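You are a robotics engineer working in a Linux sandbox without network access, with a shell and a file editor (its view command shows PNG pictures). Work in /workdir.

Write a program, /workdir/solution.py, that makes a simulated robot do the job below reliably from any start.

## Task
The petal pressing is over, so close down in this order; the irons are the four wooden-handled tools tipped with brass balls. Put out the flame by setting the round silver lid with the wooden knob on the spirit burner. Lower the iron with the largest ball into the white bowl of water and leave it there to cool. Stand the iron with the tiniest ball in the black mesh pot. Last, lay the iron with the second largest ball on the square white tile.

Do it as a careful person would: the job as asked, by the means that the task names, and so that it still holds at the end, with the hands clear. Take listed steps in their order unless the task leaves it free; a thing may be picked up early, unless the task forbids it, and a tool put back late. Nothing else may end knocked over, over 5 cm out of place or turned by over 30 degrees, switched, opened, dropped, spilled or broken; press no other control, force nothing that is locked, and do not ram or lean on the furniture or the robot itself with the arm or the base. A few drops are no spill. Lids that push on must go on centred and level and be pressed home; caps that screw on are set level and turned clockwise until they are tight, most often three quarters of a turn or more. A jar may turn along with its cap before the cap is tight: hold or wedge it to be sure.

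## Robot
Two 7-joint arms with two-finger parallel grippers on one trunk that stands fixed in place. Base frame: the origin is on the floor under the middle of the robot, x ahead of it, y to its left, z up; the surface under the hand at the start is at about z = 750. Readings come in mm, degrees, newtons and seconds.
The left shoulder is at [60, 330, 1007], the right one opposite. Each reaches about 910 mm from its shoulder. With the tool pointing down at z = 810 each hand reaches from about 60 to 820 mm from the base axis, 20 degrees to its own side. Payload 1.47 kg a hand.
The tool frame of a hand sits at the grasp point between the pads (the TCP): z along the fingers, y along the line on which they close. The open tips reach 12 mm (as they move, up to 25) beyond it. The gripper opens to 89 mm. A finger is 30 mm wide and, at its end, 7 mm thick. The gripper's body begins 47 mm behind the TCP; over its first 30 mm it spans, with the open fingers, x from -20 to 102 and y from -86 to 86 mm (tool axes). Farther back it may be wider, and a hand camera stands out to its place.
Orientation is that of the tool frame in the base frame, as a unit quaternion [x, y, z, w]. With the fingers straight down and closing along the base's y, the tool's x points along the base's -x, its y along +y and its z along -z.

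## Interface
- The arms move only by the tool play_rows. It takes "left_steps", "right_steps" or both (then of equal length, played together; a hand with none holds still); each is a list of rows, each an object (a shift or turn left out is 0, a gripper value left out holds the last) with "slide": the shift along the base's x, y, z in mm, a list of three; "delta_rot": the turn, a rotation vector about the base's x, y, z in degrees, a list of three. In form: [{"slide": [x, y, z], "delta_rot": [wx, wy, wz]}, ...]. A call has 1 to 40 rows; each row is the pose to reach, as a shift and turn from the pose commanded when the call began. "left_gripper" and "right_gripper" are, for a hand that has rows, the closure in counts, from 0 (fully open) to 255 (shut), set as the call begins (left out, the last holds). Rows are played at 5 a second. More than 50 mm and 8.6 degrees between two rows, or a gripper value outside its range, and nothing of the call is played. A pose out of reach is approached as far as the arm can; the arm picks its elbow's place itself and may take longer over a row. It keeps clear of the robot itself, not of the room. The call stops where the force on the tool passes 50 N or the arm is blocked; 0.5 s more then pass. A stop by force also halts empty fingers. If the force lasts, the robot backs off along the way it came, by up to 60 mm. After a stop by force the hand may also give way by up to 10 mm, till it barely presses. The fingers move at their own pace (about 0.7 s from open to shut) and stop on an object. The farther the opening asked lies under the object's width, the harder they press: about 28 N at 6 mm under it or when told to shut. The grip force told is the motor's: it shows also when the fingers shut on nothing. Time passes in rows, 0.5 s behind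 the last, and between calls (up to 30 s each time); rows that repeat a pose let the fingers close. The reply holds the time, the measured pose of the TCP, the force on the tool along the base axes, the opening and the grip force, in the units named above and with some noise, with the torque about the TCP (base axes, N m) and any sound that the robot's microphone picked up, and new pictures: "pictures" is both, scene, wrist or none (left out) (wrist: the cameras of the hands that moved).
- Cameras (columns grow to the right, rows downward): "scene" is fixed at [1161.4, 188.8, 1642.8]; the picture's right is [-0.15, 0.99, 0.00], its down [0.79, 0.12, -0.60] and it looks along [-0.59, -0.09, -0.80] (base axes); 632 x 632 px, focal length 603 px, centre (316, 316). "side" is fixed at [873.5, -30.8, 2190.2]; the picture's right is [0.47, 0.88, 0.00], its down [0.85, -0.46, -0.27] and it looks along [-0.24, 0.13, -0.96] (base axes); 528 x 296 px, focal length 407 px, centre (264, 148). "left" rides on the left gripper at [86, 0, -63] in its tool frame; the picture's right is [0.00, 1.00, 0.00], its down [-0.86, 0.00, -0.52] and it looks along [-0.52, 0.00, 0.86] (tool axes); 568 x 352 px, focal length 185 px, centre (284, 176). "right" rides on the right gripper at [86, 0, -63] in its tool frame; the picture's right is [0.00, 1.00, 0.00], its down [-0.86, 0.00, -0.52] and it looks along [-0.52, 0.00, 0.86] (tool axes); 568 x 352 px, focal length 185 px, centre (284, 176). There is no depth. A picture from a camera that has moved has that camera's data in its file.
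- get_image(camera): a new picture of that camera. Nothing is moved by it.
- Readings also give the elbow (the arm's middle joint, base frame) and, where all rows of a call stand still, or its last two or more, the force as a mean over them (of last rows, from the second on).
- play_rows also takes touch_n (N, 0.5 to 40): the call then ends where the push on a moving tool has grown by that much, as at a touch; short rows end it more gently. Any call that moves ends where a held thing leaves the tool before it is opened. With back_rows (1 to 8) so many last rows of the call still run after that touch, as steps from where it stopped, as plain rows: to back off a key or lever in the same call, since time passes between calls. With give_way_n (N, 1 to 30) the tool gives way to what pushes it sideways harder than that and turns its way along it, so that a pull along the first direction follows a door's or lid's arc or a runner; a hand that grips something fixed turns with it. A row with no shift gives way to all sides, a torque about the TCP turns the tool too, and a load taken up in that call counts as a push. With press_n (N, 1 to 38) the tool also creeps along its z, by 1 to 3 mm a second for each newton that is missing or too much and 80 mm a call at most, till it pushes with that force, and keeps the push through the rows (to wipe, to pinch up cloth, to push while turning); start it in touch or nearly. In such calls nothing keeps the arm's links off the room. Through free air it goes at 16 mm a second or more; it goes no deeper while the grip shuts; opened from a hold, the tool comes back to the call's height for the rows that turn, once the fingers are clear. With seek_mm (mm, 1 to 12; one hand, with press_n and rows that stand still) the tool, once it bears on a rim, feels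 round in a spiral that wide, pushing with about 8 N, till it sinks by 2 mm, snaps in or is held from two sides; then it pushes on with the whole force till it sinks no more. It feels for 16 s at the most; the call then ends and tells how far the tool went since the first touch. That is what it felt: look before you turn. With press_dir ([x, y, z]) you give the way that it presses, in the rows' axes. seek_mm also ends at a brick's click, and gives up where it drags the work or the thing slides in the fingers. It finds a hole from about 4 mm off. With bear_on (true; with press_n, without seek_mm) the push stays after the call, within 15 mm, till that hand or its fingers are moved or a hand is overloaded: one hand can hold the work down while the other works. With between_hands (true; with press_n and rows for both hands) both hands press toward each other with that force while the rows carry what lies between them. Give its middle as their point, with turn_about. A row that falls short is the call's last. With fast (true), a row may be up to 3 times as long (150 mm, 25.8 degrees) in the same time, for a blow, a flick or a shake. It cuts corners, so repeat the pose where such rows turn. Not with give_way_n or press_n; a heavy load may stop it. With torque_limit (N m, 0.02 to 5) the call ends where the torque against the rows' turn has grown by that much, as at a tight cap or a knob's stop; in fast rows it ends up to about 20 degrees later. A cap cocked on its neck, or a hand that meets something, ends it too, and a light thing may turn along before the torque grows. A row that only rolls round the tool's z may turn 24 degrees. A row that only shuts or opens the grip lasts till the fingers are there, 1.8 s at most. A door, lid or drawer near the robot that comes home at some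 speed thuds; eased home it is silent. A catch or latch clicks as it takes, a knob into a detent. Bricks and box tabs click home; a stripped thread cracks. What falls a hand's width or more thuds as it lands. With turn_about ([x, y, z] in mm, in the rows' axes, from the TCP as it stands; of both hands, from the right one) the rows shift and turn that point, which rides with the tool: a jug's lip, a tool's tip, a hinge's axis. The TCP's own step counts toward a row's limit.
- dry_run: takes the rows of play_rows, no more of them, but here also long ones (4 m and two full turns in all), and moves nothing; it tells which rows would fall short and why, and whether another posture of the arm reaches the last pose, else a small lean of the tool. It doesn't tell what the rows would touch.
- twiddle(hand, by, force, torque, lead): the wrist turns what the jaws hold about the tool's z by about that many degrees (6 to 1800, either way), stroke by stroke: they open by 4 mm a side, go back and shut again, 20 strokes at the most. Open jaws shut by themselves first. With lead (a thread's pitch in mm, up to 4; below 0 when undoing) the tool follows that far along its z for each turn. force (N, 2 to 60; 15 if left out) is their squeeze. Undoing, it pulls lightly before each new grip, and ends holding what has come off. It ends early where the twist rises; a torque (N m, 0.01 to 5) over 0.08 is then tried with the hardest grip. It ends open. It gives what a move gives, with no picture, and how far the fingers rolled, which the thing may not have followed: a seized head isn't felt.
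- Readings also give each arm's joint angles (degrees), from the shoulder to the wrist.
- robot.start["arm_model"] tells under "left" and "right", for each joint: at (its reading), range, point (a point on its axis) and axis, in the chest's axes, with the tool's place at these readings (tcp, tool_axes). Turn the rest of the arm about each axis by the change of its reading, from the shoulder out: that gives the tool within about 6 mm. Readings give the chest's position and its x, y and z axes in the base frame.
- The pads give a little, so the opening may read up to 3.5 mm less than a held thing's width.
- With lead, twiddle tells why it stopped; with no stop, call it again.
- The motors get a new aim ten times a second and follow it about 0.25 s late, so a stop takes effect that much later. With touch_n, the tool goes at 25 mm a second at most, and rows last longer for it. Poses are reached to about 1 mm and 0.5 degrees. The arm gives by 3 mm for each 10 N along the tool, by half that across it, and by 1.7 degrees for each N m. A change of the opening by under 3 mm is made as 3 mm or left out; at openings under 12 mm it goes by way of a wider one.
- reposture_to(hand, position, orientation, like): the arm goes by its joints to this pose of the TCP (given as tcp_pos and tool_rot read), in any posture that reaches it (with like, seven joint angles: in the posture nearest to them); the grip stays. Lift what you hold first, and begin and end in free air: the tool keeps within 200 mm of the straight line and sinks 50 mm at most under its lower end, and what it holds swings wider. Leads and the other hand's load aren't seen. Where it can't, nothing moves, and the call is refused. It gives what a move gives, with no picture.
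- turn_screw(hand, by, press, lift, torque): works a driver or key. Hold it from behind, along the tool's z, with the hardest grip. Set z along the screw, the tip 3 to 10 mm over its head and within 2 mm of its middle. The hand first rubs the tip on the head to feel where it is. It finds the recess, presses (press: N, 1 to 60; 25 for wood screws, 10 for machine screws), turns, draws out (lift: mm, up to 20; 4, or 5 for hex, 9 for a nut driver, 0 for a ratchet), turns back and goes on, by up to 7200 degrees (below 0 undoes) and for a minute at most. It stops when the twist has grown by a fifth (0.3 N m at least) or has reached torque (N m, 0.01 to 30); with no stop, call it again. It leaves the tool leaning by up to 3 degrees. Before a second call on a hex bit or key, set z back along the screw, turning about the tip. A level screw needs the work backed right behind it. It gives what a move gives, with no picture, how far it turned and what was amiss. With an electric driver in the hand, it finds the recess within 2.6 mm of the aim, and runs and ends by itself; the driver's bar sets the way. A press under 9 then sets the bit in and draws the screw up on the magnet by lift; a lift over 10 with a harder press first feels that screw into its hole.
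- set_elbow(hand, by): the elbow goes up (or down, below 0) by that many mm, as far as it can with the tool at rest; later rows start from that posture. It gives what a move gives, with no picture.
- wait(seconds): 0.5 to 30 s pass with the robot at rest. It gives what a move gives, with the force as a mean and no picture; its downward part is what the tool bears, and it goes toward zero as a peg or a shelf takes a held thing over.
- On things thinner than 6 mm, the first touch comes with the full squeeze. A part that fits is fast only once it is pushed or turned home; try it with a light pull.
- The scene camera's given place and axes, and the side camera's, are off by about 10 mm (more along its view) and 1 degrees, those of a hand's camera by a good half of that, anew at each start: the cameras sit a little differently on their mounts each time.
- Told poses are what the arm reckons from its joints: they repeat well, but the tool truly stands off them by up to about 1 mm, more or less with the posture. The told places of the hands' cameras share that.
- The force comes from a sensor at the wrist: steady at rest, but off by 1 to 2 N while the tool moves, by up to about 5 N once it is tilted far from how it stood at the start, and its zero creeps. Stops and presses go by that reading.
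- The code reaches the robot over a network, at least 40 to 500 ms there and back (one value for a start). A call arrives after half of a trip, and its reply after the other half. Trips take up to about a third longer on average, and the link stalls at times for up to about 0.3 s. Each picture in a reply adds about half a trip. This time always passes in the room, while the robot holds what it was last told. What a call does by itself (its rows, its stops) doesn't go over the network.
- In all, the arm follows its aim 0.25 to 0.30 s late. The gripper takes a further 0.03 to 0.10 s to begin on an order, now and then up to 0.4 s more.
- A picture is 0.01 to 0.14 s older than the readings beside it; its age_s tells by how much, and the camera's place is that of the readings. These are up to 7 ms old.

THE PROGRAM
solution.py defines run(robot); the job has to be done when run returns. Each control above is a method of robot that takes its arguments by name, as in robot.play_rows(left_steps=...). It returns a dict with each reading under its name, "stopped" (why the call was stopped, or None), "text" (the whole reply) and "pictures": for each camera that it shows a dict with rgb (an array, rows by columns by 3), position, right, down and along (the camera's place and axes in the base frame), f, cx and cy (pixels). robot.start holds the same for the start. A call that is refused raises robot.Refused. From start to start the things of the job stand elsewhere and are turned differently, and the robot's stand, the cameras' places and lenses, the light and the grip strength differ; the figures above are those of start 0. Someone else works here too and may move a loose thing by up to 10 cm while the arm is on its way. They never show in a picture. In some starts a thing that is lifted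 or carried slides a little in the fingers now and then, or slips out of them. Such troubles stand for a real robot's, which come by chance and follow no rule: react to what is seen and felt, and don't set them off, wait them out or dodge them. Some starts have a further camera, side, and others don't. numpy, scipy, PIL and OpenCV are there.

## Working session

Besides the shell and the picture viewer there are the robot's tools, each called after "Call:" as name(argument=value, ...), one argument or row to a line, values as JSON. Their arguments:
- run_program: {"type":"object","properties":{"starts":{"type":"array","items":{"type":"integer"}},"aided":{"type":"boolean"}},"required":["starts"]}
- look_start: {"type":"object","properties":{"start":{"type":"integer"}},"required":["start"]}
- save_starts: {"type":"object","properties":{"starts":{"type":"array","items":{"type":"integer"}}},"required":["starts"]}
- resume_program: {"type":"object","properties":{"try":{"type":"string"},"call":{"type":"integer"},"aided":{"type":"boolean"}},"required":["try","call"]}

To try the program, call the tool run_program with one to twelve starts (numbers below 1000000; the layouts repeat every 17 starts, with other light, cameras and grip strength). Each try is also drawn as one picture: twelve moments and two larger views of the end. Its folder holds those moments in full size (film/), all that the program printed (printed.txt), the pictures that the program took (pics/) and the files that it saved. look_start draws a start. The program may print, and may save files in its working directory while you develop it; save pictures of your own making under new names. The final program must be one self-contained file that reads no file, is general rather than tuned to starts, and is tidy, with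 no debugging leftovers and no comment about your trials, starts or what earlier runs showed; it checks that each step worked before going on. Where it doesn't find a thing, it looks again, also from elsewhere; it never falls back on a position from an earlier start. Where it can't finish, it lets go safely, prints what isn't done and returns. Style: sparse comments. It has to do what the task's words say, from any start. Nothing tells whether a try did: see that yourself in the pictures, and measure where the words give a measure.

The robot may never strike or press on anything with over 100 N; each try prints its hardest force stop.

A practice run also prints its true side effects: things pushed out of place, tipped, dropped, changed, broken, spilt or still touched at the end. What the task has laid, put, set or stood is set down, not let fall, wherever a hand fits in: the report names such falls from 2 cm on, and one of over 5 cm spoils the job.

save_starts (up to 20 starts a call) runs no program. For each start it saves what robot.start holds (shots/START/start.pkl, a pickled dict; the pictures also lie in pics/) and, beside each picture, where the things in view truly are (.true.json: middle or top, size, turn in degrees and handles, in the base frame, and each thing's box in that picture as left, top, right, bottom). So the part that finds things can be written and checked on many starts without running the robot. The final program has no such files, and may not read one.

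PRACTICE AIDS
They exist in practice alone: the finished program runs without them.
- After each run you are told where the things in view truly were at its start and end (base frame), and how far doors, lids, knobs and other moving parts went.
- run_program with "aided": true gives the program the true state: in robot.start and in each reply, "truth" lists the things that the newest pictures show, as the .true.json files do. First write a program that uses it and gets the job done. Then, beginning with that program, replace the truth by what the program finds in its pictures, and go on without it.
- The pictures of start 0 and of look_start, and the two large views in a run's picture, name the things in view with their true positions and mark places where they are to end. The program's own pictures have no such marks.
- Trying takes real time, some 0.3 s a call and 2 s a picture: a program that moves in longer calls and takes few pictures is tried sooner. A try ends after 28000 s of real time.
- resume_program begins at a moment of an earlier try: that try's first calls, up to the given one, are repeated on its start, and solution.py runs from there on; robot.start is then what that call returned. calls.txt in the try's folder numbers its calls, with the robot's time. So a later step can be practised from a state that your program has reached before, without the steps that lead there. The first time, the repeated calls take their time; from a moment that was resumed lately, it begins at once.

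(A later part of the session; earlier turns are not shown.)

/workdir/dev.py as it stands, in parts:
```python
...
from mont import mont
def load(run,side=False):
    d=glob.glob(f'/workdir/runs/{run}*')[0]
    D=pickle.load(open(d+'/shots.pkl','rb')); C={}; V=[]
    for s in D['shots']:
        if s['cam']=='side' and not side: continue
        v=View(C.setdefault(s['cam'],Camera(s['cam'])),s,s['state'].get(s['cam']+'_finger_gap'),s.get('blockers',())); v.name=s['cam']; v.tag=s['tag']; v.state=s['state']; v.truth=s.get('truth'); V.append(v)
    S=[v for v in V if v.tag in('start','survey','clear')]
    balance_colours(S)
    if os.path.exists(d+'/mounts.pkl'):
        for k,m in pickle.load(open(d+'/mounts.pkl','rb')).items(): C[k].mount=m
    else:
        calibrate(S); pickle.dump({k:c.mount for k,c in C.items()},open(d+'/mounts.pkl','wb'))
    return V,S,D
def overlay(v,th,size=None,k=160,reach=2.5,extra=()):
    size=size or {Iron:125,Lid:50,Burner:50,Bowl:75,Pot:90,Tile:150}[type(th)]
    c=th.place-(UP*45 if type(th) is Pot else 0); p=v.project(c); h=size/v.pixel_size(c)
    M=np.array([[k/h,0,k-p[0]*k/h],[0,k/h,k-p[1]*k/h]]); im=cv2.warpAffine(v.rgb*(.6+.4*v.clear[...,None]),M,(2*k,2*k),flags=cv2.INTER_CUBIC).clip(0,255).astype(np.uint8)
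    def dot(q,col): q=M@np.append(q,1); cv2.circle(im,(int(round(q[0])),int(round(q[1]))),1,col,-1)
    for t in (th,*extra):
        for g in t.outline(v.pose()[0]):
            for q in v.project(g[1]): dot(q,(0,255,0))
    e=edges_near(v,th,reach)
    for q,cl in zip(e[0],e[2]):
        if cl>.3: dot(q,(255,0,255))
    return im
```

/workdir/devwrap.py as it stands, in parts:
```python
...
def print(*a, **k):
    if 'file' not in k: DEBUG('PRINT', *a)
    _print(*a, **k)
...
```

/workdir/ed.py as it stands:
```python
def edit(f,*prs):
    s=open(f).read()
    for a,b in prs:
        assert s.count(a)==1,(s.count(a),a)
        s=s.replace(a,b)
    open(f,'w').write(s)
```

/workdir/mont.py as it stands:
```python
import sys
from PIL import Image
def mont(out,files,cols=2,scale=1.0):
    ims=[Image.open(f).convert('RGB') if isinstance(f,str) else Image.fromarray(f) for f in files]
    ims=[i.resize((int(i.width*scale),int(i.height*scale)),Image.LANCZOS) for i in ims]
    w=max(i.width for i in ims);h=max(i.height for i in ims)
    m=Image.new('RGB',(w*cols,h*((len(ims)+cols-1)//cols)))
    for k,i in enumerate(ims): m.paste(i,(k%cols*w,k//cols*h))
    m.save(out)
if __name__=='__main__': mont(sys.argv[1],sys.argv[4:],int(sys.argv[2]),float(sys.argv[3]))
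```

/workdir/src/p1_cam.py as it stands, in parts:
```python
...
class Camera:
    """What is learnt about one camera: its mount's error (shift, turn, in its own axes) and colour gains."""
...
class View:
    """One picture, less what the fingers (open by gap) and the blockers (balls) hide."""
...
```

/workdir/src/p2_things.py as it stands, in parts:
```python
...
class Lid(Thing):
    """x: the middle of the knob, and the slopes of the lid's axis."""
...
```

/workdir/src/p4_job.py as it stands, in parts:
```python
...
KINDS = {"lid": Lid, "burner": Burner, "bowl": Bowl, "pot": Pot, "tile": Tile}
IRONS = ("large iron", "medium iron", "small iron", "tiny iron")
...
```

```bash
cd /workdir && grep -v -e dry -e cand runs/006_start16/log.txt | cut -c1-200 | sed -e 's/<attempt.* \([lr]\) / \1 /' | sed -n 66,200p; python3 -c "
import pickle
s=pickle.load(open('shots/0/start.pkl','rb'))
for h in ('left','right'):
    print(s['arm_model'][h])
"
```

```text
110.8   mv seat_lid<cover_burner l 24 [389.2, -123.9, 874.1] F [-0.3, -0.4, -0.4] gap 19.5 27.9 [176 -66 -92  98 -67  84 -67]  
112.0   mv seat_lid<cover_burner l 13 [390.5, -124.7, 872.9] F [0.0, -0.4, -0.3] gap 19.5 28.0 [176 -66 -93  98 -67  84 -67]  
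113.0   mv seat_lid<cover_burner l 5 [391.7, -125.0, 874.0] F [-0.2, -0.4, -0.8] gap 19.5 27.4 [175 -66 -92  98 -67  84 -67]  
113.0 PRINT lid on the burner: the lid doesn't go onto the burner
115.3   mv travel<put_back l 10 [393.3, -124.3, 923.2] F [0.0, -0.6, -0.2] gap 19.5 27.8 [175 -58 -93  96 -59  84 -71]  
118.9 REPOSTURE_TO reposture<travel<put_back l 0 [344.7, 60.0, 1068.1] F [-0.3, -0.5, -0.4] gap 19.5 27.6 [  55  -17  -11  117   -2   80 -115]  
122.4   mv travel<put_back l 13 [345.6, 61.3, 813.9] F [0.1, -0.2, -0.2] gap 19.5 27.9 [  54    1  -11  144    4   35 -120]  
125.2   mv put_back l 13 [345.7, 60.3, 795.1] F [0.3, -0.5, 0.6] gap 19.5 27.7 [  53    4  -10  144    5   32 -121] stopped in row 10 (left hand): TOUCH; the comman
126.7   mv grip<let_go<put_back l 2 [345.7, 60.3, 795.1] F [0.5, -0.5, 0.2] gap 24.2 0.0 [  53    4  -10  144    5   32 -121]  
128.1   mv grip<let_go<put_back l 2 [345.7, 60.3, 795.1] F [0.6, -0.3, 0.2] gap 33.9 0.2 [  53    4  -10  144    5   32 -121]  
129.7   mv grip<let_go<put_back l 2 [345.7, 60.3, 795.1] F [0.3, -0.5, 0.4] gap 42.1 0.0 [  53    4  -10  144    5   32 -121]  
132.1   mv let_go<put_back l 8 [344.9, 60.6, 865.7] F [0.4, -0.5, 0.1] gap 42.1 0.0 [  53   -6  -10  142    1   44 -118]  
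134.2   mv grip<put_back l 2 [344.9, 60.6, 865.4] F [0.4, -0.4, 0.1] gap 88.9 0.1 [  53   -6  -10  142    1   44 -118]  
134.2 spot large iron [33, 34, 35] [281.6 -51.1 770.5 306.7   4.   17.9] sup 0.87 seen 1.8 ERR [0.6 0.3 1. ] true [286. -58. 770.] 127.0 3
134.2 spot medium iron [33, 34, 35] [326.3 238.4 765.1 270.1   0.6  12.7] sup 0.95 seen 2.0 ERR [-0.7  0.2  1.2] true [327. 235. 764.] 90.0 0
134.2 spot small iron [33, 34, 35] [ 542.5 -168.8  764.1  274.5   -1.3    8.4] sup 0.94 seen 1.5 ERR [ 0.5 -0.7  1.2] true [ 542. -167.  763.] 94.0 2
134.2 spot tiny iron [33, 34, 35] [272.8 237.8 765.1 268.   -0.1   4.7] sup 0.89 seen 1.4 ERR [-0.  -2.4  2.1] true [273. 245. 763.] 88.0 1
134.2 spot lid [33, 34, 35] [346.1  60.4 781.9   0.1   0. ] sup 0.91 seen 2.0 ERR [-0.5  0.1 -0. ] true [346.  60. 769.] 96.0 0
134.2 spot bowl [33, 34, 35] [496.1  14.2 805. ] sup 0.89 seen 1.5 ERR [ 0.1  0.2 -0. ] true [496.  14. 778.] 89.0 0
134.2 spot pot [33, 34, 35] [902.2  39.4 846.9] sup 0.75 seen 1.0 ERR [ 0.2 -0.6 -0.1] true [902.  40. 799.] -173.0 0
134.2 spot tile [33, 34, 35] [474.5 213.8 758.1  89.2] sup 0.94 seen 1.6 ERR [-0.5 -0.2  0.1] true [475. 214. 754.] 89.0 0
138.9   mv travel<grasp<cover_burner l 1 [346.4, 60.4, 838.7] F [0.5, -0.1, 0.1] gap 49.9 0.0 [  53   -2   -9  143   -1   39 -116]  
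138.9 spot lid [36, 37] [346.   60.3 781.2   0.    0. ] sup 0.90 seen 1.8 ERR [-0.6  0.  -0.7] true [346.  60. 769.] 96.0 0
141.2   mv grasp<cover_burner l 1 [345.3, 60.5, 827.8] F [0.4, 0.0, -0.2] gap 49.9 0.0 [  52   -1   -9  144    0   37 -116]  
143.5   mv grasp<cover_burner l 5 [346.3, 60.4, 793.6] F [0.4, -0.4, 0.1] gap 49.9 0.0 [  52    4   -9  145    1   31 -118]  
143.5 at grasp False [345.   59.8 782.3   0.    0. ] 0.671875 1.1067563693633782
145.8   mv grip<grasp<cover_burner l 2 [346.2, 60.4, 793.8] F [0.3, -0.4, 0.1] gap 19.1 28.4 [  52    4   -9  145    1   31 -118]  
147.7   mv cover_burner l 5 [346.5, 60.1, 833.5] F [0.5, -0.4, -0.4] gap 19.1 28.5 [  52   -2   -8  143    0   38 -116]  
147.7 hold [346.3  60.  820.9   0.    0. ] [345.   59.7 821.5   0.    0. ] 0.8160919540229885 1.359375
147.7 held lid 40 slid 1.4 ERR [-1.3 -0.6 -0.5] true [346.  60. 809.] 96.0 0
152.3   mv travel<bring_over<cover_burner l 10 [370.1, -69.8, 883.0] F [0.3, -0.3, -0.3] gap 19.1 28.0 [  55   12   -3  116    1   52 -108]  
152.3 hold [368.6 -70.2 871.    0.    0. ] [368.5 -70.1 871.2  -0.1  -0. ] 0.7011494252873564 1.359375
152.3 held lid 42 slid 3.5 ERR [-0.5  0.4  0.2] true [370. -70. 858.] 96.0 0
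152.3 spot burner [43, 44] [ 400.8 -160.   798.7] sup 0.55 seen 2.0 ERR [-0.2  0.   1.7] true [ 401. -160.  776.] 109.0 0
157.4   mv cover_burner l 9 [403.5, -158.8, 872.2] F [0.5, -0.3, -0.3] gap 19.1 27.8 [  55   30   -3   92    8   59 -111]  
159.3   mv seat_lid<cover_burner l 2 [403.6, -159.2, 847.6] F [0.5, -0.1, -0.2] gap 19.1 27.9 [  55   32   -2   93    8   56 -112]  
162.9   mv seat_lid<cover_burner l 17 [403.3, -158.7, 828.2] F [0.6, -0.1, -0.8] gap 19.1 27.8 [  55   34   -2   94    8   54 -111] stopped in row 14 (left hand): TOUCH; the com
162.9 hold [ 400.7 -159.5  816.6    0.    -0. ] [ 402.9 -159.8  820.5   -0.1   -0.1] 0.5581395348837209 1.34375
162.9 held lid 46 SLID 6.0 ERR [1.6 0.9 3.6] true [ 402. -160.  804.] 96.0 3 BIG
165.7   mv grip<let_go<cover_burner l 2 [402.8, -159.2, 828.6] F [0.4, 0.1, -0.2] gap 24.2 0.1 [  55   34   -2   94    8   54 -111]  
167.2   mv grip<let_go<cover_burner l 2 [402.8, -159.2, 828.6] F [0.3, 0.1, -0.1] gap 33.9 0.0 [  55   34   -2   94    8   54 -111]  
168.7   mv grip<let_go<cover_burner l 2 [402.8, -159.2, 828.6] F [0.3, 0.0, 0.0] gap 42.1 0.1 [  55   34   -2   94    8   54 -111]  
171.6   mv let_go<cover_burner l 10 [403.2, -158.7, 918.6] F [0.3, 0.2, -0.4] gap 42.1 0.1 [  54   28   -1   88    6   66 -110]  
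171.6 spot lid [47, 48] [ 400.4 -160.6  818.8   -0.1   -0.1] sup 0.67 seen 2.0 ERR [-0.9  0.2  4.8] true [ 402. -160.  801.] 96.0 1 BIG
171.6 flame [0.0, 0.049088784]
171.6 spot large iron [52, 53, 54] [281.4 -53.2 770.6 306.4   4.5  18.1] sup 0.83 seen 1.3 ERR [ 0.5 -2.1  1.3] true [286. -58. 770.] 127.0 3
171.6 spot medium iron [52, 53, 54] [326.1 238.9 764.9 269.8   0.4  12.7] sup 0.94 seen 1.3 ERR [-0.9  0.7  0.9] true [327. 235. 764.] 90.0 0
171.6 spot small iron [52, 53, 54] [ 542.  -167.6  763.5  274.3   -1.4    8.4] sup 0.95 seen 1.7 ERR [-0.1  0.5  0.5] true [ 542. -167.  763.] 94.0 2
171.6 spot tiny iron [52, 53, 54] [273.8 237.7 765.  268.7  -0.6   4.7] sup 0.95 seen 0.8 ERR [ 1.  -2.5  2. ] true [273. 245. 763.] 88.0 1
171.6 spot lid [52, 53, 54] [ 400.2 -160.6  817.7   -0.1   -0.1] sup 0.66 seen 2.0 ERR [-1.1  0.2  3.7] true [ 402. -160.  801.] 96.0 1 BIG
171.6 spot bowl [52, 53, 54] [495.8  13.6 805. ] sup 0.95 seen 1.4 ERR [-0.2 -0.4 -0. ] true [496.  14. 778.] 89.0 0
171.6 spot pot [52, 53, 54] [902.2  39.4 846.9] sup 0.74 seen 1.0 ERR [ 0.2 -0.6 -0.1] true [902.  40. 799.] -173.0 0
171.6 spot tile [52, 53, 54] [475.2 212.  758.1  89. ] sup 0.77 seen 1.7 ERR [ 0.2 -2.   0.1] true [475. 214. 758.] 89.0 None
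181.8   mv travel<park<use<grasp<quench l 19 [379.6, 470.1, 1119.9] F [0.6, -0.1, -0.3] gap 88.9 0.1 [ 23 -31 -33 115 -16  92 -97]  
187.5   mv travel<grasp<quench r 22 [270.1, -37.4, 835.7] F [0.1, -0.3, 0.1] gap 46.4 0.0 [ 47  -5  11 146 -12  43 121]  
188.6   mv travel<grasp<quench r 1 [269.3, -37.6, 823.6] F [-0.2, 0.1, 0.5] gap 46.4 0.1 [ 47  -4  12 147 -13  41 122]  
188.6 spot large iron [55, 56] [280.6 -50.8 771.3 306.6   4.9  18.3] sup 0.92 seen 1.5 ERR [-0.2  0.3  2. ] true [286. -58. 770.] 127.0 3
190.9   mv grasp<quench r 1 [269.1, -35.3, 813.5] F [-0.2, 0.2, 0.2] gap 46.4 0.1 [ 47  -2  12 147 -14  39 124]  
193.4   mv grasp<quench r 5 [268.5, -35.0, 778.3] F [-0.1, -0.2, 0.3] gap 46.4 0.0 [ 46   4  11 148 -19  33 128]  
193.4 at grasp False [281.9 -52.4 771.8 306.8   4.6  18.3] 1.0 2.329722845674698
195.5   mv grip<grasp<quench r 2 [268.4, -34.9, 778.5] F [-0.2, 0.0, 0.4] gap 25.7 27.9 [ 46   4  11 148 -19  33 128]  
198.8   mv lift_iron<quench r 12 [283.8, -55.4, 860.3] F [-0.3, 0.4, -2.7] gap 25.7 28.2 [ 45 -10  10 147 -10  47 116]  
201.3   mv lift_iron<quench r 8 [284.0, -55.2, 935.3] F [-0.2, 0.0, -3.3] gap 25.7 27.8 [ 46 -18  10 140  -7  61 112]  
201.3 hold [293.5 -67.5 915.4 -53.2 -38.8  18.3] [293.7 -68.  918.8 -53.  -35.4  18.3] 0.94 1.0
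201.3 held large iron 59 SLID 8.1 ERR [-2.   3.3 -3.3] true [300. -77. 917.] 127.0 39
207.9   mv travel<bring_over<quench r 19 [418.7, -31.4, 917.9] F [-0.2, -0.2, -3.0] gap 25.7 27.8 [ 46  -3  -5 132  -3  43  13]  
207.9 hold [432.4 -23.5 901.1  29.7 -36.3  18.3] [434.  -23.1 903.5  29.7 -38.1  18.3] 0.8571428571428571 1.12
207.9 held large iron 61 SLID 4.6 ERR [-2.  -0.6 -0.9] true [442. -19. 899.] -150.0 40
207.9 spot bowl [62, 63] [495.8  13.6 805. ] sup 0.96 seen 1.9 ERR [-0.2 -0.4 -0. ] true [496.  14. 778.] 89.0 0
211.3   mv quench r 1 [415.9, -31.0, 906.1] F [0.0, -0.3, -2.9] gap 25.7 28.5 [ 46  -3  -5 134  -4  38  14]  
214.5   mv quench r 9 [415.6, -31.8, 853.8] F [-0.1, -0.1, -2.8] gap 25.7 27.6 [ 45   3  -5 138  -4  29  14]  
216.8   mv quench r 10 [415.8, -31.3, 849.0] F [-0.3, -0.2, -1.7] gap 25.7 27.9 [ 45   4  -5 138  -4  28  14] stopped in row 7 (right hand): TOUCH; the commanded 
218.3   mv grip<let_go<quench r 2 [416.1, -31.8, 849.0] F [0.2, -0.4, -0.2] gap 30.4 0.1 [ 45   3  -5 138  -4  28  14]  
219.8   mv grip<let_go<quench r 2 [416.1, -31.8, 848.9] F [0.2, 0.1, 0.0] gap 41.3 0.1 [ 45   3  -5 138  -4  28  14]  
221.3   mv grip<let_go<quench r 2 [416.1, -31.8, 848.9] F [0.1, -0.2, -0.2] gap 49.9 0.1 [ 45   3  -5 138  -4  28  14]  
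224.4   mv let_go<quench r 11 [416.7, -31.8, 949.4] F [-0.1, 0.0, -0.2] gap 50.3 0.1 [ 44  -7  -4 131  -3  46  13]  
224.4 in bowl [426.1 -26.6 826.2  30.  -32.3  18.3] [497.   14.4 774.5] 0.89 2.0
224.4 spot large iron [66, 67, 68] [426.1 -26.6 826.2  30.  -32.2  18.1] sup 0.88 seen 2.0 ERR [ 0.4  0.  -0.3] true [432. -23. 822.] -150.0 32
224.4 spot medium iron [66, 67, 68] [326.5 237.7 765.4 269.6   0.6  12.8] sup 0.95 seen 2.1 ERR [-0.6 -0.6  1.5] true [327. 235. 764.] 90.0 0
224.4 spot small iron [66, 67, 68] [ 542.1 -168.3  763.5  274.3   -1.6    8.4] sup 0.97 seen 2.0 ERR [-0.  -0.1  0.6] true [ 542. -167.  763.] 94.0 2
224.4 spot tiny iron [66, 67, 68] [274.4 238.6 765.3 268.9   0.2   4.7] sup 1.00 seen 1.7 ERR [ 1.5 -1.6  2.3] true [273. 245. 763.] 88.0 1
224.4 spot lid [66, 67, 68] [ 377.9 -133.4  781.2    0.    -0. ] sup 0.79 seen 1.3 MOVED 35 ERR [-24.2  26.7 -32.8] true [ 402. -160.  801.] 96.0 1 BIG
224.4 spot bowl [66, 67, 68] [495.8  13.7 805. ] sup 0.97 seen 2.0 ERR [-0.2 -0.3 -0. ] true [496.  14. 778.] 89.0 0
224.4 spot pot [66, 67, 68] [902.3  39.4 846.9] sup 0.78 seen 1.0 ERR [ 0.3 -0.6 -0.1] true [902.  40. 799.] -173.0 0
224.4 spot tile [66, 67, 68] [474.5 213.6 758.1  89.4] sup 0.96 seen 1.9 ERR [-0.5 -0.4  0.1] true [475. 214. 754.] 89.0 0
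224.4 stand options [(1.32, 'left', 46, (32, 35))]
233.0   mv travel<park<use<grasp<stand_in_pot r 14 [379.3, -469.6, 1119.3] F [0.0, -0.1, -0.2] gap 88.9 0.0 [ 40 -38 -42 114 -24  96 -88]  
236.4   mv travel<grasp<stand_in_pot l 11 [275.4, 316.5, 838.8] F [0.8, 0.0, 0.7] gap 46.4 0.0 [  22  -44  -56  170   -4   53 -109]  
237.6   mv travel<grasp<stand_in_pot l 1 [276.1, 317.6, 825.4] F [0.7, -0.1, 0.7] gap 46.4 0.1 [  24  -41  -60  171   -4   49 -112]  
237.6 spot tiny iron [69, 70] [273.7 240.2 764.6 268.4  -0.6   4.5] sup 0.93 seen 2.0 ERR [0.8 0.3 1.6] true [273. 245. 763.] 88.0 1
239.9   mv grasp<stand_in_pot l 1 [275.9, 319.0, 815.7] F [0.7, -0.3, 1.0] gap 46.4 0.0 [  26  -39  -63  171   -4   47 -114]  
242.3   mv grasp<stand_in_pot l 5 [275.4, 318.6, 779.7] F [0.7, -0.3, 0.8] gap 46.4 0.1 [  37  -31  -73  172   -1   38 -120]  
242.3 at grasp False [273.7 238.4 763.4 268.3  -2.    4.6] 0.975 3.6112234698968217
244.6   mv grip<grasp<stand_in_pot l 2 [275.5, 318.6, 779.9] F [0.8, 0.3, 1.1] gap 29.2 27.7 [  37  -31  -73  172   -1   37 -120]  
247.0   mv lift_iron<stand_in_pot l 8 [275.8, 319.1, 854.6] F [0.9, 0.1, 0.0] gap 29.2 27.2 [  20  -47  -54  169   -4   57 -108]  
247.0 hold [273.9 240.7 839.2 -91.6  -0.7   4.5] [274.  236.4 835.4 -91.2  -4.2   4.5] 0.8082191780821918 1.46
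247.0 held tiny iron 73 SLID 8.8 ERR [ 0.1 -3.6 -1.2] true [274. 245. 837.] 88.0 2 BIG
255.2   mv travel<bring_over<stand_in_pot l 24 [782.4, 105.3, 1007.8] F [0.9, 0.0, -0.3] gap 29.2 28.2 [  56   41  -47   87   20   20 -130]  
257.1   mv travel<bring_over<stand_in_pot l 5 [871.0, 68.8, 1034.9] F [0.9, 0.2, -0.4] gap 29.2 28.0 [  42   62  -48   49   14   30 -125]  
257.1 hold [896.3  51.  955.8 -59.7 -71.7   4.5] [894.6  51.3 956.6 -64.5 -72.4   4.5] 0.8513513513513513 1.48
257.1 held tiny iron 75 SLID 4.0 ERR [ 1.  -0.3 -0.5] true [893.  53. 962.] 112.0 90
257.1 spot pot [76, 77] [902.6  40.1 846.9] sup 0.63 seen 1.2 ERR [ 0.6  0.1 -0.1] true [902.  40. 799.] -173.0 0
260.7   mv stand_in_pot l 1 [872.9, 69.1, 1025.5] F [0.8, 0.0, -0.2] gap 29.2 28.2 [  42   63  -48   49   14   29 -124]  
266.0   mv stand_in_pot l 15 [873.2, 70.0, 923.7] F [0.8, -0.1, -0.3] gap 29.2 28.0 [  44   71  -49   55   17   19 -121]  
268.3   mv stand_in_pot l 13 [873.6, 69.9, 918.8] F [0.9, 0.0, 1.2] gap 29.2 28.4 [  44   71  -49   55   16   18 -121] stopped in row 7 (left hand): TOUCH; the commande
269.8   mv grip<let_go<stand_in_pot l 2 [873.7, 69.9, 918.7] F [0.8, 0.0, 0.3] gap 34.3 0.3 [  44   71  -49   55   16   18 -121]  
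271.3   mv grip<let_go<stand_in_pot l 2 [873.7, 69.9, 918.8] F [0.8, 0.1, 0.7] gap 44.5 0.3 [  44   71  -49   55   16   18 -121]  
272.8   mv grip<let_go<stand_in_pot l 2 [873.7, 70.0, 918.8] F [0.8, 0.1, 0.6] gap 54.2 0.2 [  44   71  -49   55   16   18 -121]  
274.3   mv grip<let_go<stand_in_pot l 2 [873.9, 69.4, 919.0] F [0.7, 0.0, 0.4] gap 60.5 0.2 [  44   71  -49   55   16   18 -121]  
276.8   mv let_go<stand_in_pot l 8 [820.4, 61.8, 955.4] F [1.1, 0.1, 0.5] gap 60.5 0.0 [  57   59  -52   77   15   13 -121]  
276.8 in pot [892.   46.4 829.9 -49.6 -58.5   4.5] [920.1  13.3 759.2] 0.9375 1.92
276.8 spot large iron [80, 81, 82] [425.6 -26.2 826.3  30.5 -32.1  18.1] sup 0.82 seen 1.0 ERR [-0.2  0.5 -0.2] true [432. -23. 822.] -150.0 32
276.8 spot medium iron [80, 81, 82] [327.  240.1 765.5 271.    1.2  12.6] sup 1.00 seen 1.0 ERR [0.1 2.1 1.5] true [327. 235. 764.] 90.0 0
276.8 spot small iron [80, 81, 82] [ 541.9 -167.7  763.5  274.3   -1.3    8.4] sup 0.94 seen 1.0 ERR [-0.1  0.4  0.6] true [ 542. -167.  763.] 94.0 2
276.8 spot tiny iron [80, 81, 82] [892.1  46.4 829.9 -49.6 -58.5   4.4] sup 0.94 seen 1.9 ERR [ 1.3 -0.5 -0.7] true [889.  49. 835.] 129.0 96
276.8 spot lid [80, 81, 82] [ 377.8 -133.3  781.2    0.    -0. ] sup 0.84 seen 1.0 ERR [-24.2  26.8 -32.8] true [ 402. -160.  801.] 96.0 1 BIG
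276.8 spot bowl [80, 81, 82] [496.   12.8 805. ] sup 0.96 seen 1.0 ERR [ 0.  -1.2 -0. ] true [496.  14. 778.] 89.0 0
276.8 spot pot [80, 81, 82] [902.5  39.2 846.9] sup 0.53 seen 1.8 ERR [ 0.5 -0.8 -0.1] true [902.  40. 799.] -173.0 0
276.8 spot tile [80, 81, 82] [475.4 212.4 758.1  89.1] sup 0.90 seen 1.0 ERR [ 0.4 -1.6  0.1] true [475. 214. 758.] 89.0 None
286.6   mv travel<park<use<grasp<lay_on_tile l 18 [379.6, 469.2, 1119.5] F [1.2, 0.1, 0.2] gap 88.9 0.0 [ 116   29 -150  114   14   91 -128]  
292.7   mv travel<grasp<lay_on_tile r 24 [328.5, 220.8, 847.6] F [0.2, 0.3, 0.0] gap 46.0 0.0 [ 56  43  14  75 -14  72 155]  
294.1   mv travel<grasp<lay_on_tile r 2 [327.2, 250.0, 836.1] F [-0.4, -0.2, -0.1] gap 46.0 0.0 [ 60  51  12  63 -14  77 161]  
295.2   mv travel<grasp<lay_on_tile r 1 [326.9, 250.7, 823.4] F [0.0, 0.2, 0.2] gap 46.0 0.1 [ 60  51  12  65 -14  75 162]  
295.2 spot medium iron [83, 84] [326.5 239.5 766.6 269.8   1.3  13.1] sup 0.93 seen 1.8 ERR [-0.5  0.9  2.6] true [327. 235. 764.] 90.0 0
297.6   mv grasp<lay_on_tile r 1 [326.7, 249.2, 813.1] F [0.1, 0.2, 0.3] gap 46.0 0.0 [ 60  52  12  65 -13  74 163]  
300.0   mv grasp<lay_on_tile r 5 [326.8, 249.5, 777.9] F [0.0, -0.1, 0.2] gap 46.0 0.0 [ 60  54  11  66 -14  70 164]  
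300.0 at grasp False [326.3 240.6 766.7 269.8   1.7  13.2] 1.0 1.410332483558946
302.0   mv grip<grasp<lay_on_tile r 2 [326.8, 249.6, 778.2] F [0.0, 0.0, 0.1] gap 25.7 28.2 [ 60  54  11  67 -14  70 164]  
304.5   mv lift_iron<lay_on_tile r 8 [326.5, 249.5, 852.9] F [0.2, 0.2, -1.4] gap 25.7 27.4 [ 60  49  11  62 -12  79 162]  
304.5 hold [326.2 239.3 841.3 -90.3   1.5  13.1] [326.5 240.1 840.9 -90.4   1.8  13.2] 0.896551724137931 1.16
304.5 held medium iron 87 slid 0.8 ERR [-0.5  1.5  2. ] true [327. 235. 839.] 90.0 0
309.6   mv travel<bring_over<lay_on_tile r 12 [467.2, 220.7, 850.3] F [0.5, 0.0, -1.5] gap 25.7 27.6 [ 49  54  14  56 -20  73 110]  
309.6 hold [473.6 214.4 838.  -45.8  -0.2  13.2] [473.5 214.1 836.4 -45.6  -1.3  13.2] 0.9827586206896551 1.16
309.6 held medium iron 89 slid 3.4 ERR [-0.9  1.4  0.3] true [477. 210. 836.] 134.0 2
309.6 spot tile [90, 91] [474.2 214.7 758.1  88.9] sup 0.88 seen 1.6 ERR [-0.8  0.7  0.1] true [475. 214. 754.] 89.0 0
{'at': [64.87, -42.4, -24.31, 117.6, -16.46, 101.7, -137.03], 'range': [[-175.0, 175.0], [-116.0, 118.0], [-175.0, 175.0], [-3.0, 181.0], [-175.0, 175.0], [-95.0, 178.0], [-175.0, 175.0]], 'point': [[60.0, 330.0, 0.0], [60.0, 330.0, 0.0], [-23.9, 508.9, 216.4], [10.7, 486.1, 248.6], [259.9, 283.6, 390.8], [259.9, 283.6, 390.8], [315.5, 231.8, 293.7]], 'axis': [[0.0, 0.0, -1.0], [0.9054, 0.4246, 0.0], [0.2863, -0.6105, -0.7385], [0.6961, 0.6622, -0.2776], [-0.7161, 0.6679, -0.2025], [0.6821, 0.7313, 0.0], [0.0003, -0.0002, 1.0]], 'slides': [False, False, False, False, False, False, False], 'tcp': [315.4, 231.8, 143.9], 'tool_axes': [[-1.0, 0.0006, 0.0003], [0.0006, 1.0, 0.0002], [-0.0003, 0.0002, -1.0]]}
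{'at': [51.54, -16.19, -12.87, 115.85, -3.71, 79.95, -140.13], 'range': [[-175.0, 175.0], [-116.0, 118.0], [-175.0, 175.0], [-3.0, 181.0], [-175.0, 175.0], [-95.0, 178.0], [-175.0, 175.0]], 'point': [[60.0, -330.0, 0.0], [60.0, -330.0, 0.0], [9.2, -394.0, 281.4], [48.9, -362.8, 295.6], [321.5, -142.0, 312.2], [321.5, -142.0, 312.2], [380.0, -93.5, 215.2]], 'axis': [[0.0, 0.0, 1.0], [-0.783, 0.622, 0.0], [-0.1734, -0.2184, 0.9603], [-0.6303, 0.7739, 0.0621], [0.7566, 0.6302, -0.1741], [-0.6402, 0.7682, -0.0015], [0.0012, -0.001, -1.0]], 'slides': [False, False, False, False, False, False, False], 'tcp': [380.2, -93.6, 65.4], 'tool_axes': [[-1.0, 0.0011, -0.0012], [0.0011, 1.0, -0.001], [0.0012, -0.001, -1.0]]}
```

View /workdir/runs/006_start16/film.png

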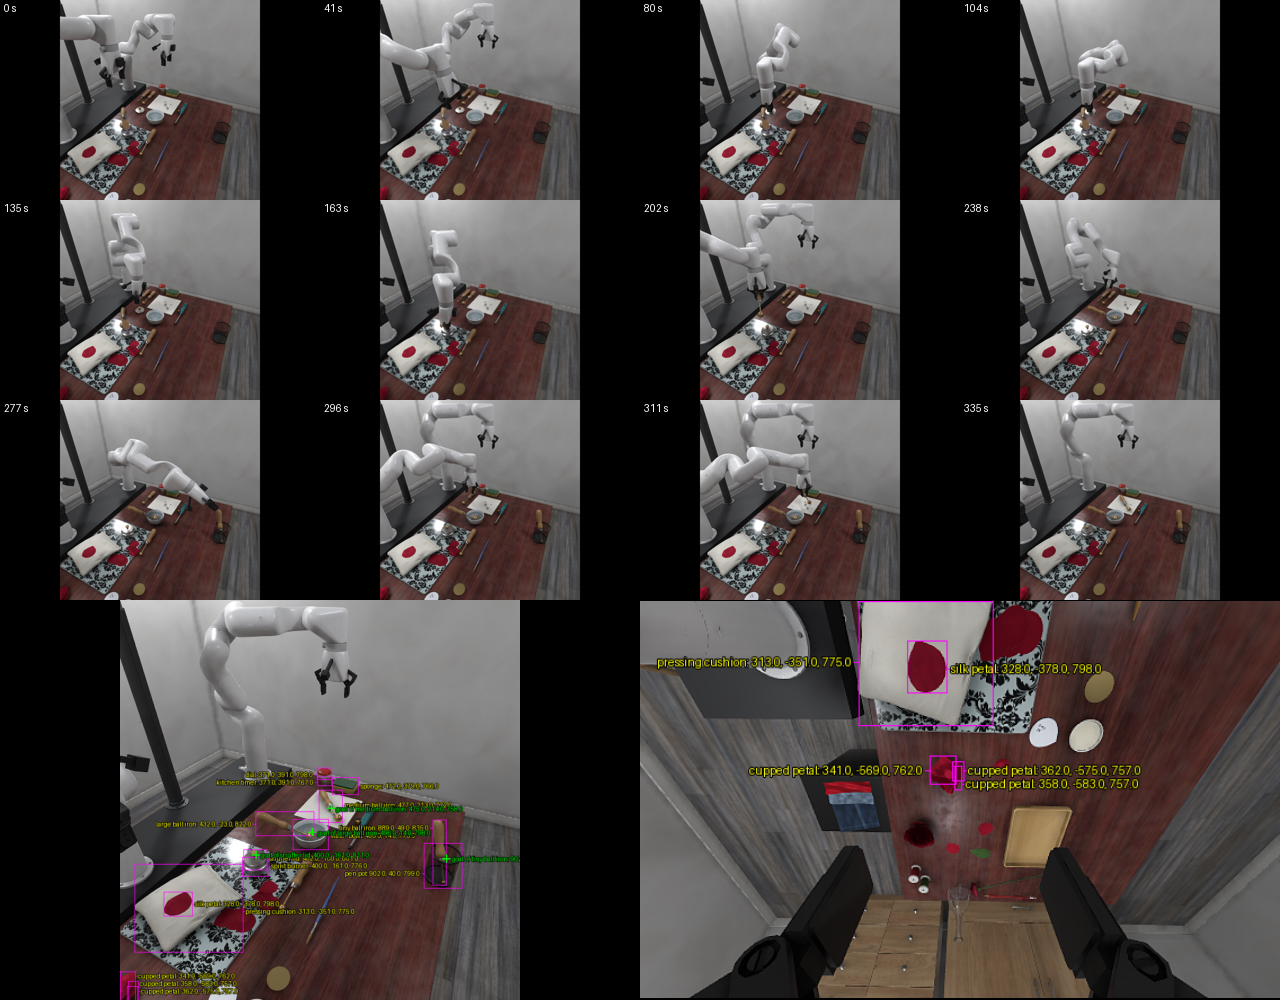

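```bash
cd /workdir && grep -v -e cand runs/006_start16/log.txt | cut -c1-200 | sed -e 's/<attempt.* \([lr]\) / \1 /' | head -22; tail -22 runs/006_start16/log.txt | cut -c1-200| sed -e 's/<attempt.* \([lr]\) / \1 /'; python3 mont.py v/a.png 3 0.7 shots/{0,3,7,9,12,16}/pics/000_scene.png || ls shots/0 shots/0/pics
```

```text
0.0 dry every row is in reach
4.2   mv travel<park<use<survey<_s<run<run<<module><_ r 15 [379.6, -470.2, 1119.7] F [0.2, 0.3, 0.0] gap 88.9 0.0 [ 28 -32 -36 114 -18  92 -94]  
4.2 dry every row is in reach
7.4   mv travel<aim<views_from<survey<_s<run<run<<mod l 7 [369.9, 119.0, 1002.3] F [0.1, 0.2, 0.2] gap 88.9 0.0 [ 107  -36  -65  122  -18   82 -108]  
7.4 dry every row is in reach
12.2   mv travel<aim<views_from<survey<_s<run<run<<mod l 10 [644.7, 10.0, 1019.8] F [0.0, 0.0, 0.0] gap 88.9 0.1 [  38   51  -29   36   23   96 -108]  
12.2 dry every row is in reach
15.8   mv travel<aim<views_from<survey<_s<run<run<<mod l 9 [433.8, 41.9, 1003.1] F [0.2, -0.2, 0.2] gap 88.9 0.1 [ 76  -5 -39 116   0  64 -43]  
15.8 dry every row is in reach
20.2   mv travel<aim<views_from<survey<_s<run<run<<mod l 13 [459.3, 140.3, 993.1] F [0.2, -0.3, -0.3] gap 88.9 0.0 [ 60 -18 -29 132 -21  52  42]  
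20.2 dry every row is in reach
25.1   mv travel<park<use<survey<_s<run<run<<module><_ l 15 [379.8, 470.1, 1119.3] F [-0.1, -0.2, -0.1] gap 88.9 0.0 [ 64 -55 -47 112 -39 108 -72]  
25.1 dry every row is in reach
29.3   mv travel<aim<views_from<survey<_s<run<run<<mod r 12 [370.6, -119.2, 1003.0] F [-0.1, 0.1, 0.2] gap 88.9 0.0 [  59  -13  -29  122    5   79 -130]  
29.3 dry every row is in reach
33.1   mv travel<aim<views_from<survey<_s<run<run<<mod r 10 [645.0, -10.5, 1020.7] F [0.0, 0.1, 0.5] gap 88.9 0.0 [  38   52  -29   34   23   97 -108]  
33.1 dry every row is in reach
36.8   mv travel<aim<views_from<survey<_s<run<run<<mod r 9 [433.4, -41.2, 1001.5] F [0.1, 0.2, 0.3] gap 88.9 0.1 [ 76  -5 -39 116   1  64 -43]  
36.8 dry every row is in reach
41.3   mv travel<aim<views_from<survey<_s<run<run<<mod r 13 [458.9, -140.5, 993.1] F [0.1, -0.3, -0.2] gap 88.9 0.2 [ 60 -18 -29 132 -20  52  42]  
41.3 calib 22 1206 [846 397 210 846 243 312 240 180 830 291 325 272 313] 0.36 [  0   1   1   8  53 234 111  28  15  15  12 149  42  25  29   6   4   7   7]
41.3 calib 7 1153 [805 360 164 820 228 290 226 153 810 264 328 269 295] 0.25 [  0   2   1   2  22  87 227  55  15  12   9  10 158  25  14  12   6   3   6]
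304.5 hold [326.2 239.3 841.3 -90.3   1.5  13.1] [326.5 240.1 840.9 -90.4   1.8  13.2] 0.896551724137931 1.16
304.5 held medium iron 87 slid 0.8 ERR [-0.5  1.5  2. ] true [327. 235. 839.] 90.0 0
304.5 dry every row is in reach
309.6   mv travel<bring_over<lay_on_tile r 12 [467.2, 220.7, 850.3] F [0.5, 0.0, -1.5] gap 25.7 27.6 [ 49  54  14  56 -20  73 110]  
309.6 hold [473.6 214.4 838.  -45.8  -0.2  13.2] [473.5 214.1 836.4 -45.6  -1.3  13.2] 0.9827586206896551 1.16
309.6 held medium iron 89 slid 3.4 ERR [-0.9  1.4  0.3] true [477. 210. 836.] 134.0 2
309.6 spot tile [90, 91] [474.2 214.7 758.1  88.9] sup 0.88 seen 1.6 ERR [-0.8  0.7  0.1] true [475. 214. 754.] 89.0 0
309.6 dry every row is in reach
313.8   mv travel<lay_iron<lay_on_tile r 2 [466.1, 223.2, 849.5] F [0.1, 0.2, -1.5] gap 25.7 27.6 [ 50  56  14  53 -21  76 110]  
315.1   mv travel<lay_iron<lay_on_tile r 1 [466.7, 223.9, 829.6] F [0.0, 0.2, -1.6] gap 25.7 27.9 [ 50  57  13  55 -21  73 110]  
317.8   mv lay_iron<lay_on_tile r 7 [465.4, 222.9, 787.5] F [-0.2, -0.3, -1.4] gap 25.7 27.3 [ 50  59  13  58 -22  67 112]  
319.1   mv lay_iron<lay_on_tile r 2 [465.7, 223.2, 788.7] F [-0.1, 0.0, -1.8] gap 25.7 28.3 [ 50  59  13  58 -22  68 112]  
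321.2   mv lay_iron<lay_on_tile r 8 [466.2, 223.5, 785.9] F [0.3, -0.1, 0.1] gap 25.7 27.9 [ 50  59  12  57 -22  68 112] stopped in row 6 (right hand): TOUCH; the commanded pos
322.5   mv grip<let_go<lay_iron<lay_on_tile r 2 [466.3, 223.6, 785.9] F [0.0, 0.2, 0.1] gap 31.2 0.1 [ 50  60  12  56 -22  69 111]  
324.1   mv grip<let_go<lay_iron<lay_on_tile r 2 [466.3, 223.5, 785.8] F [0.2, -0.1, 0.1] gap 42.1 0.0 [ 50  60  12  56 -22  69 111]  
326.6   mv let_go<lay_iron<lay_on_tile r 8 [465.9, 223.7, 856.1] F [0.0, 0.1, -0.3] gap 42.1 0.0 [ 51  56  13  52 -20  76 110]  
326.6 spot medium iron [92, 93] [473.5 215.8 772.  -45.8   0.3  13.4] sup 0.98 seen 1.8 ERR [-0.8  0.   0.1] true [477. 213. 772.] 134.0 0
326.6 spot tile [94, 95] [473.8 214.6 758.   89. ] sup 0.94 seen 1.7 ERR [-1.2  0.6  0. ] true [475. 214. 754.] 89.0 0
326.6 dry every row is in reach
334.3   mv travel<park<run<run<<module><_run_code<_run_ r 21 [379.4, -470.1, 1120.4] F [0.5, 0.1, -0.1] gap 88.9 0.0 [  16  -28  -28  115  -13   91 -100]  
334.3 PRINT Done.
334.3 cpu 27.094087805
```

View /workdir/v/a.png

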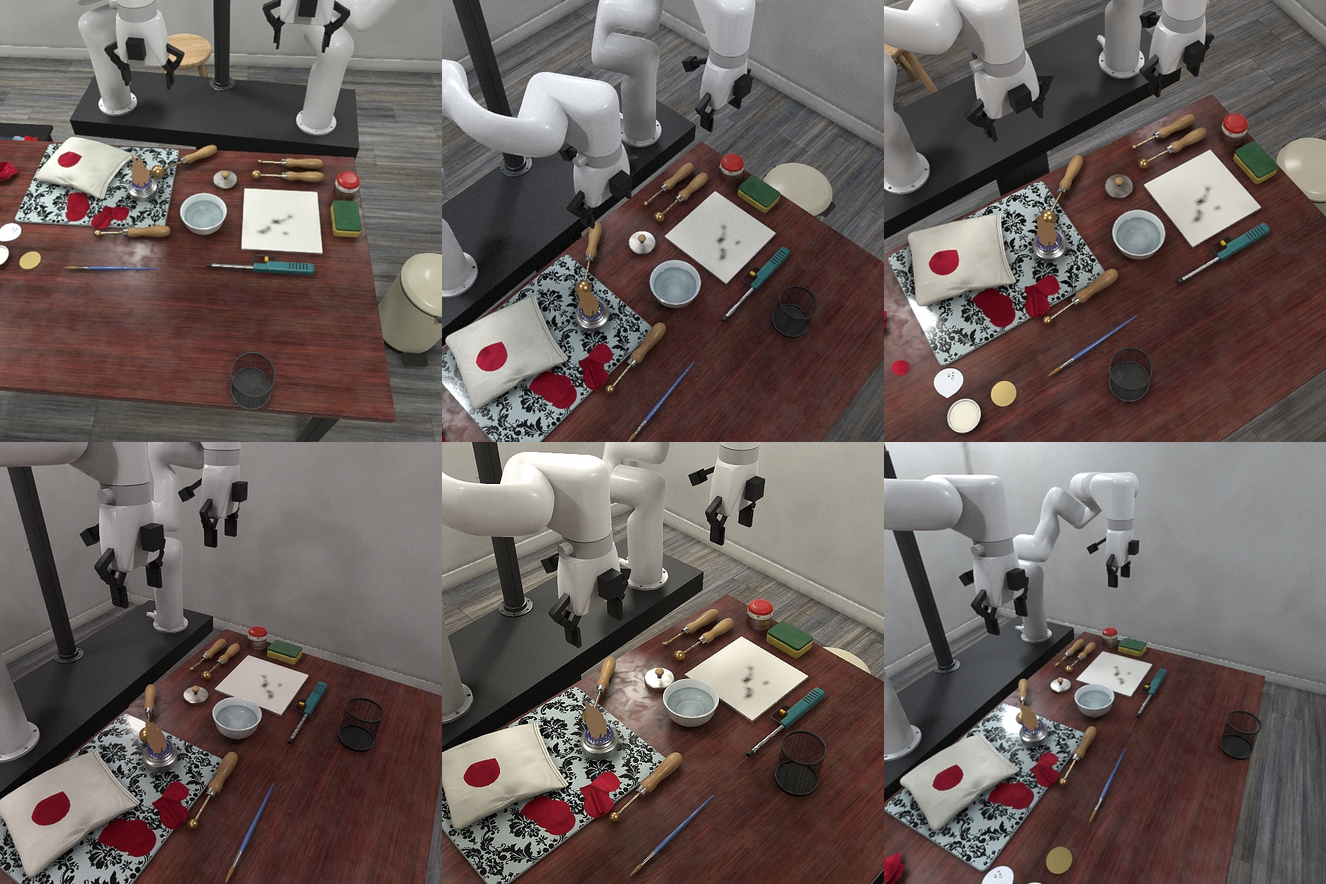

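```bash
cd /workdir && python3 - <<'E'
from ed import edit
s=open('dev.py').read()
i=s.index('def load(');j=s.index('def overlay')
s=s[:i]+'''def load(run):
    d=glob.glob(f'/workdir/runs/{run}*')[0]
    D=pickle.load(open(d+'/shots.pkl','rb')); C={}; V=[]
    for k,(m,g) in (D['cams'] or {}).items(): C[k]=Camera(k); C[k].mount=m; C[k].gains=g
    for s in D['shots']:
        s['rgb']=cv2.imdecode(s['rgb'],1); v=View(C.setdefault(s['cam'],Camera(s['cam'])),s)
        v.clear=np.unpackbits(s['clear'])[:v.clear.size].reshape(v.clear.shape).astype(np.float32)
        v.name=s['cam']; v.tag=s['tag']; v.state=s['state']; v.truth=s['truth']; v.s=s; v.index=len(V)
        v.things={k:(Iron if k in IRONS else KINDS[k])(x) for k,x in s['things'].items()}; V.append(v)
    return V
'''+s[j:]
open('dev.py','w').write(s)
E
cat > t1.py <<'E'
from dev import *
V=load('006')
th=Lid([402,-160,814,0,0])
ims=[overlay(V[i],th,60,200) for i in (47,48)]+[overlay(V[46],Lid([402,-160,817,0,0]),60,200),overlay(V[44],V[44].things['burner'],60,200),overlay(V[42],Lid(V[42].s['hold']),60,200),overlay(V[66],th,60,200)]
mont('v/a.png',ims,3)
E
python3 t1.py
```

```text
(no output)
```

View /workdir/v/a.png

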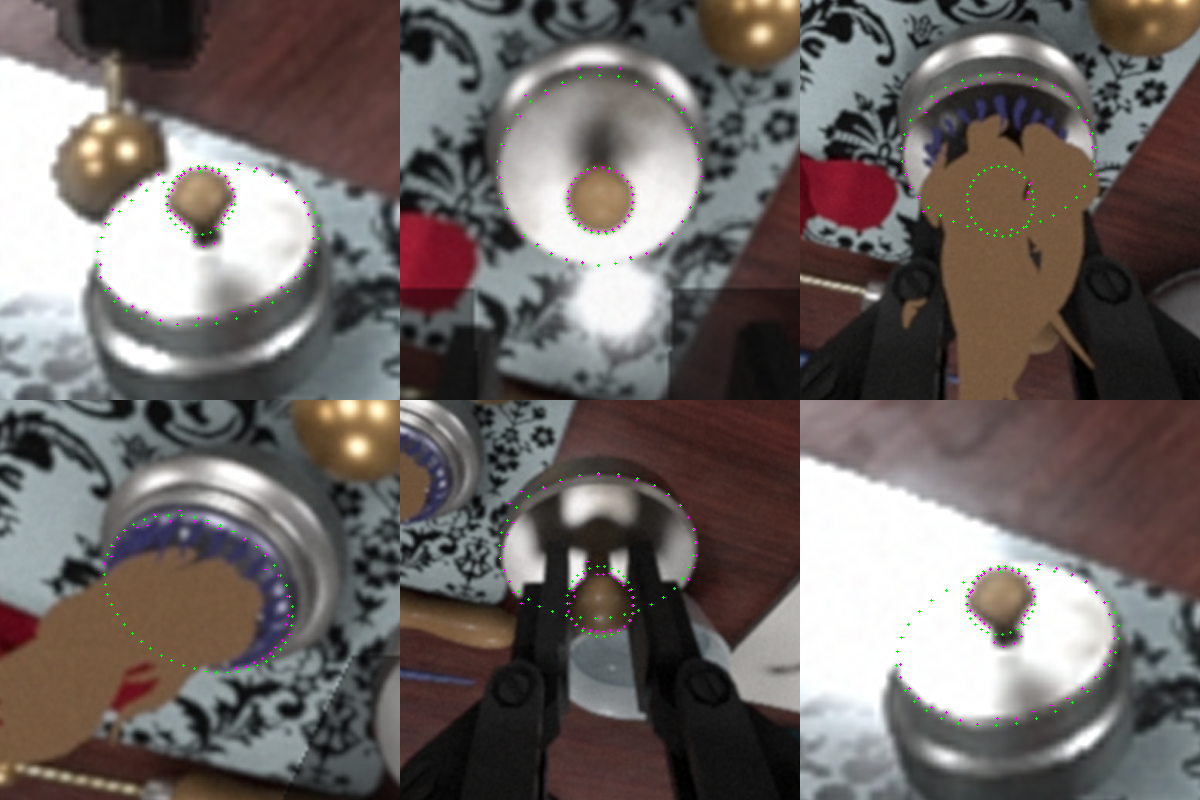

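```bash
cd /workdir && sed -n 305,338p src/p4_job.py; cat runs/006_start16/printed.txt; python3 - <<'E'
import json
t=json.load(open('/workdir/shots/0/pics/000_scene.true.json'))
t=t if isinstance(t,list) else t.get('things',t)
for x in t: print({k:v for k,v in x.items() if k in('name','centre','top','size','yaw')})
E
```

```text
            self.hold = Hold(hold.thing.moved(hold.thing.ball - turn @ hold.thing.ball, turn), self.arm.pose)
        self.go(self.arm.pose[0] + 75 * UP)
        self.inspect_hold()

    def inspect_hold(self):
        """Measures how the thing sits in the fingers; returns how far it is from where it was thought to be."""
        for _ in range(2):
            views, pose = self.look(mask_fingers=False), self.arm.pose
            hold = Hold(self.hold.thing_at(pose), pose)
            expected, frame = hold.thing, pose[1]
            if isinstance(expected, Iron):
                places, axes = [], []
                for angle in range(-24, 67, 3):
                    turn = rot(frame[:, 1] * -angle)
                    for slide, sink in itertools.product(range(-20, 33, 4), (-4, 0, 4, 8)):
                        axes.append(turn @ expected.axis)
                        places.append(hold.pivot + turn @ (expected.place - hold.pivot)
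                                      + slide * axes[-1] + sink * frame[:, 2])
                thing = best_iron(places, axes, expected.radius, views)
            else:
                fits = []
                for angle, sink in ((0, 0), (0, 6), (-15, 3), (15, 3), (-30, 3), (30, 3)):
                    turn = rot(frame[:, 1] * angle)
                    guess = expected.moved(expected.place - turn @ expected.place + sink * frame[:, 2], turn)
                    fits.append(fit(guess, views, (5, 3, 2), (3, 3, 3, 0.1, 0.1)))
                thing = max(fits, key=lambda lid: lid.support - np.linalg.norm(lid.mouth - expected.mouth) / 150)
            DEBUG('hold', expected.x, thing.x, thing.support, thing.seen)
            if thing.support * thing.seen > 0.4:
                self.hold = Hold(thing, pose)
                return float(np.abs(thing.balls() - expected.balls()).max())
            self.go(pose[0] + 25 * UP)
        raise Trouble(f"the {self.carried} isn't seen in the hand")

    def bring_over(self, name, plan):
lid on the burner: the lid doesn't go onto the burner
Done.
{'name': 'snuffer lid', 'centre': [370.0, 79.0, 769.0], 'size': [69.0, 67.0, 38.0], 'yaw': 94.0}
{'name': 'spirit burner', 'centre': [444.0, -136.0, 776.0], 'size': [77.0, 77.0, 39.0], 'yaw': 114.0}
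{'name': 'large ball iron', 'centre': [321.0, -46.0, 770.0], 'size': [214.0, 38.0, 38.0], 'yaw': 132.0}
{'name': 'water bowl', 'centre': [523.0, 46.0, 778.0], 'size': [116.0, 113.0, 56.0], 'yaw': 94.0}
{'name': 'tiny ball iron', 'centre': [279.0, 255.0, 763.0], 'size': [186.0, 29.0, 29.0], 'yaw': 94.0}
{'name': 'pen pot', 'centre': [919.0, 210.0, 799.0], 'size': [80.0, 80.0, 98.0], 'yaw': -167.0}
{'name': 'medium ball iron', 'centre': [333.0, 250.0, 764.0], 'size': [204.0, 29.0, 29.0], 'yaw': 95.0}
{'name': 'ceramic tile', 'top': [482.0, 243.0, 758.0], 'size': [196.0, 196.0], 'yaw': 94.0}
{'name': 'silk petal', 'centre': [525.0, -178.0, 757.0]}
{'name': 'glass board', 'centre': [426.0, -262.0, 753.0], 'size': [400.0, 300.0, 6.0], 'yaw': 94.0}
{'name': 'silk petal', 'centre': [529.0, -209.0, 756.0]}
{'name': 'small ball iron', 'centre': [585.0, -130.0, 763.0], 'size': [194.0, 29.0, 29.0], 'yaw': 100.0}
{'name': 'silk petal', 'centre': [555.0, -218.0, 759.0]}
{'name': 'silk petal', 'centre': [392.0, -360.0, 798.0]}
{'name': 'pressing cushion', 'centre': [375.0, -334.0, 775.0]}
{'name': 'silk petal', 'centre': [558.0, -222.0, 756.0]}
```

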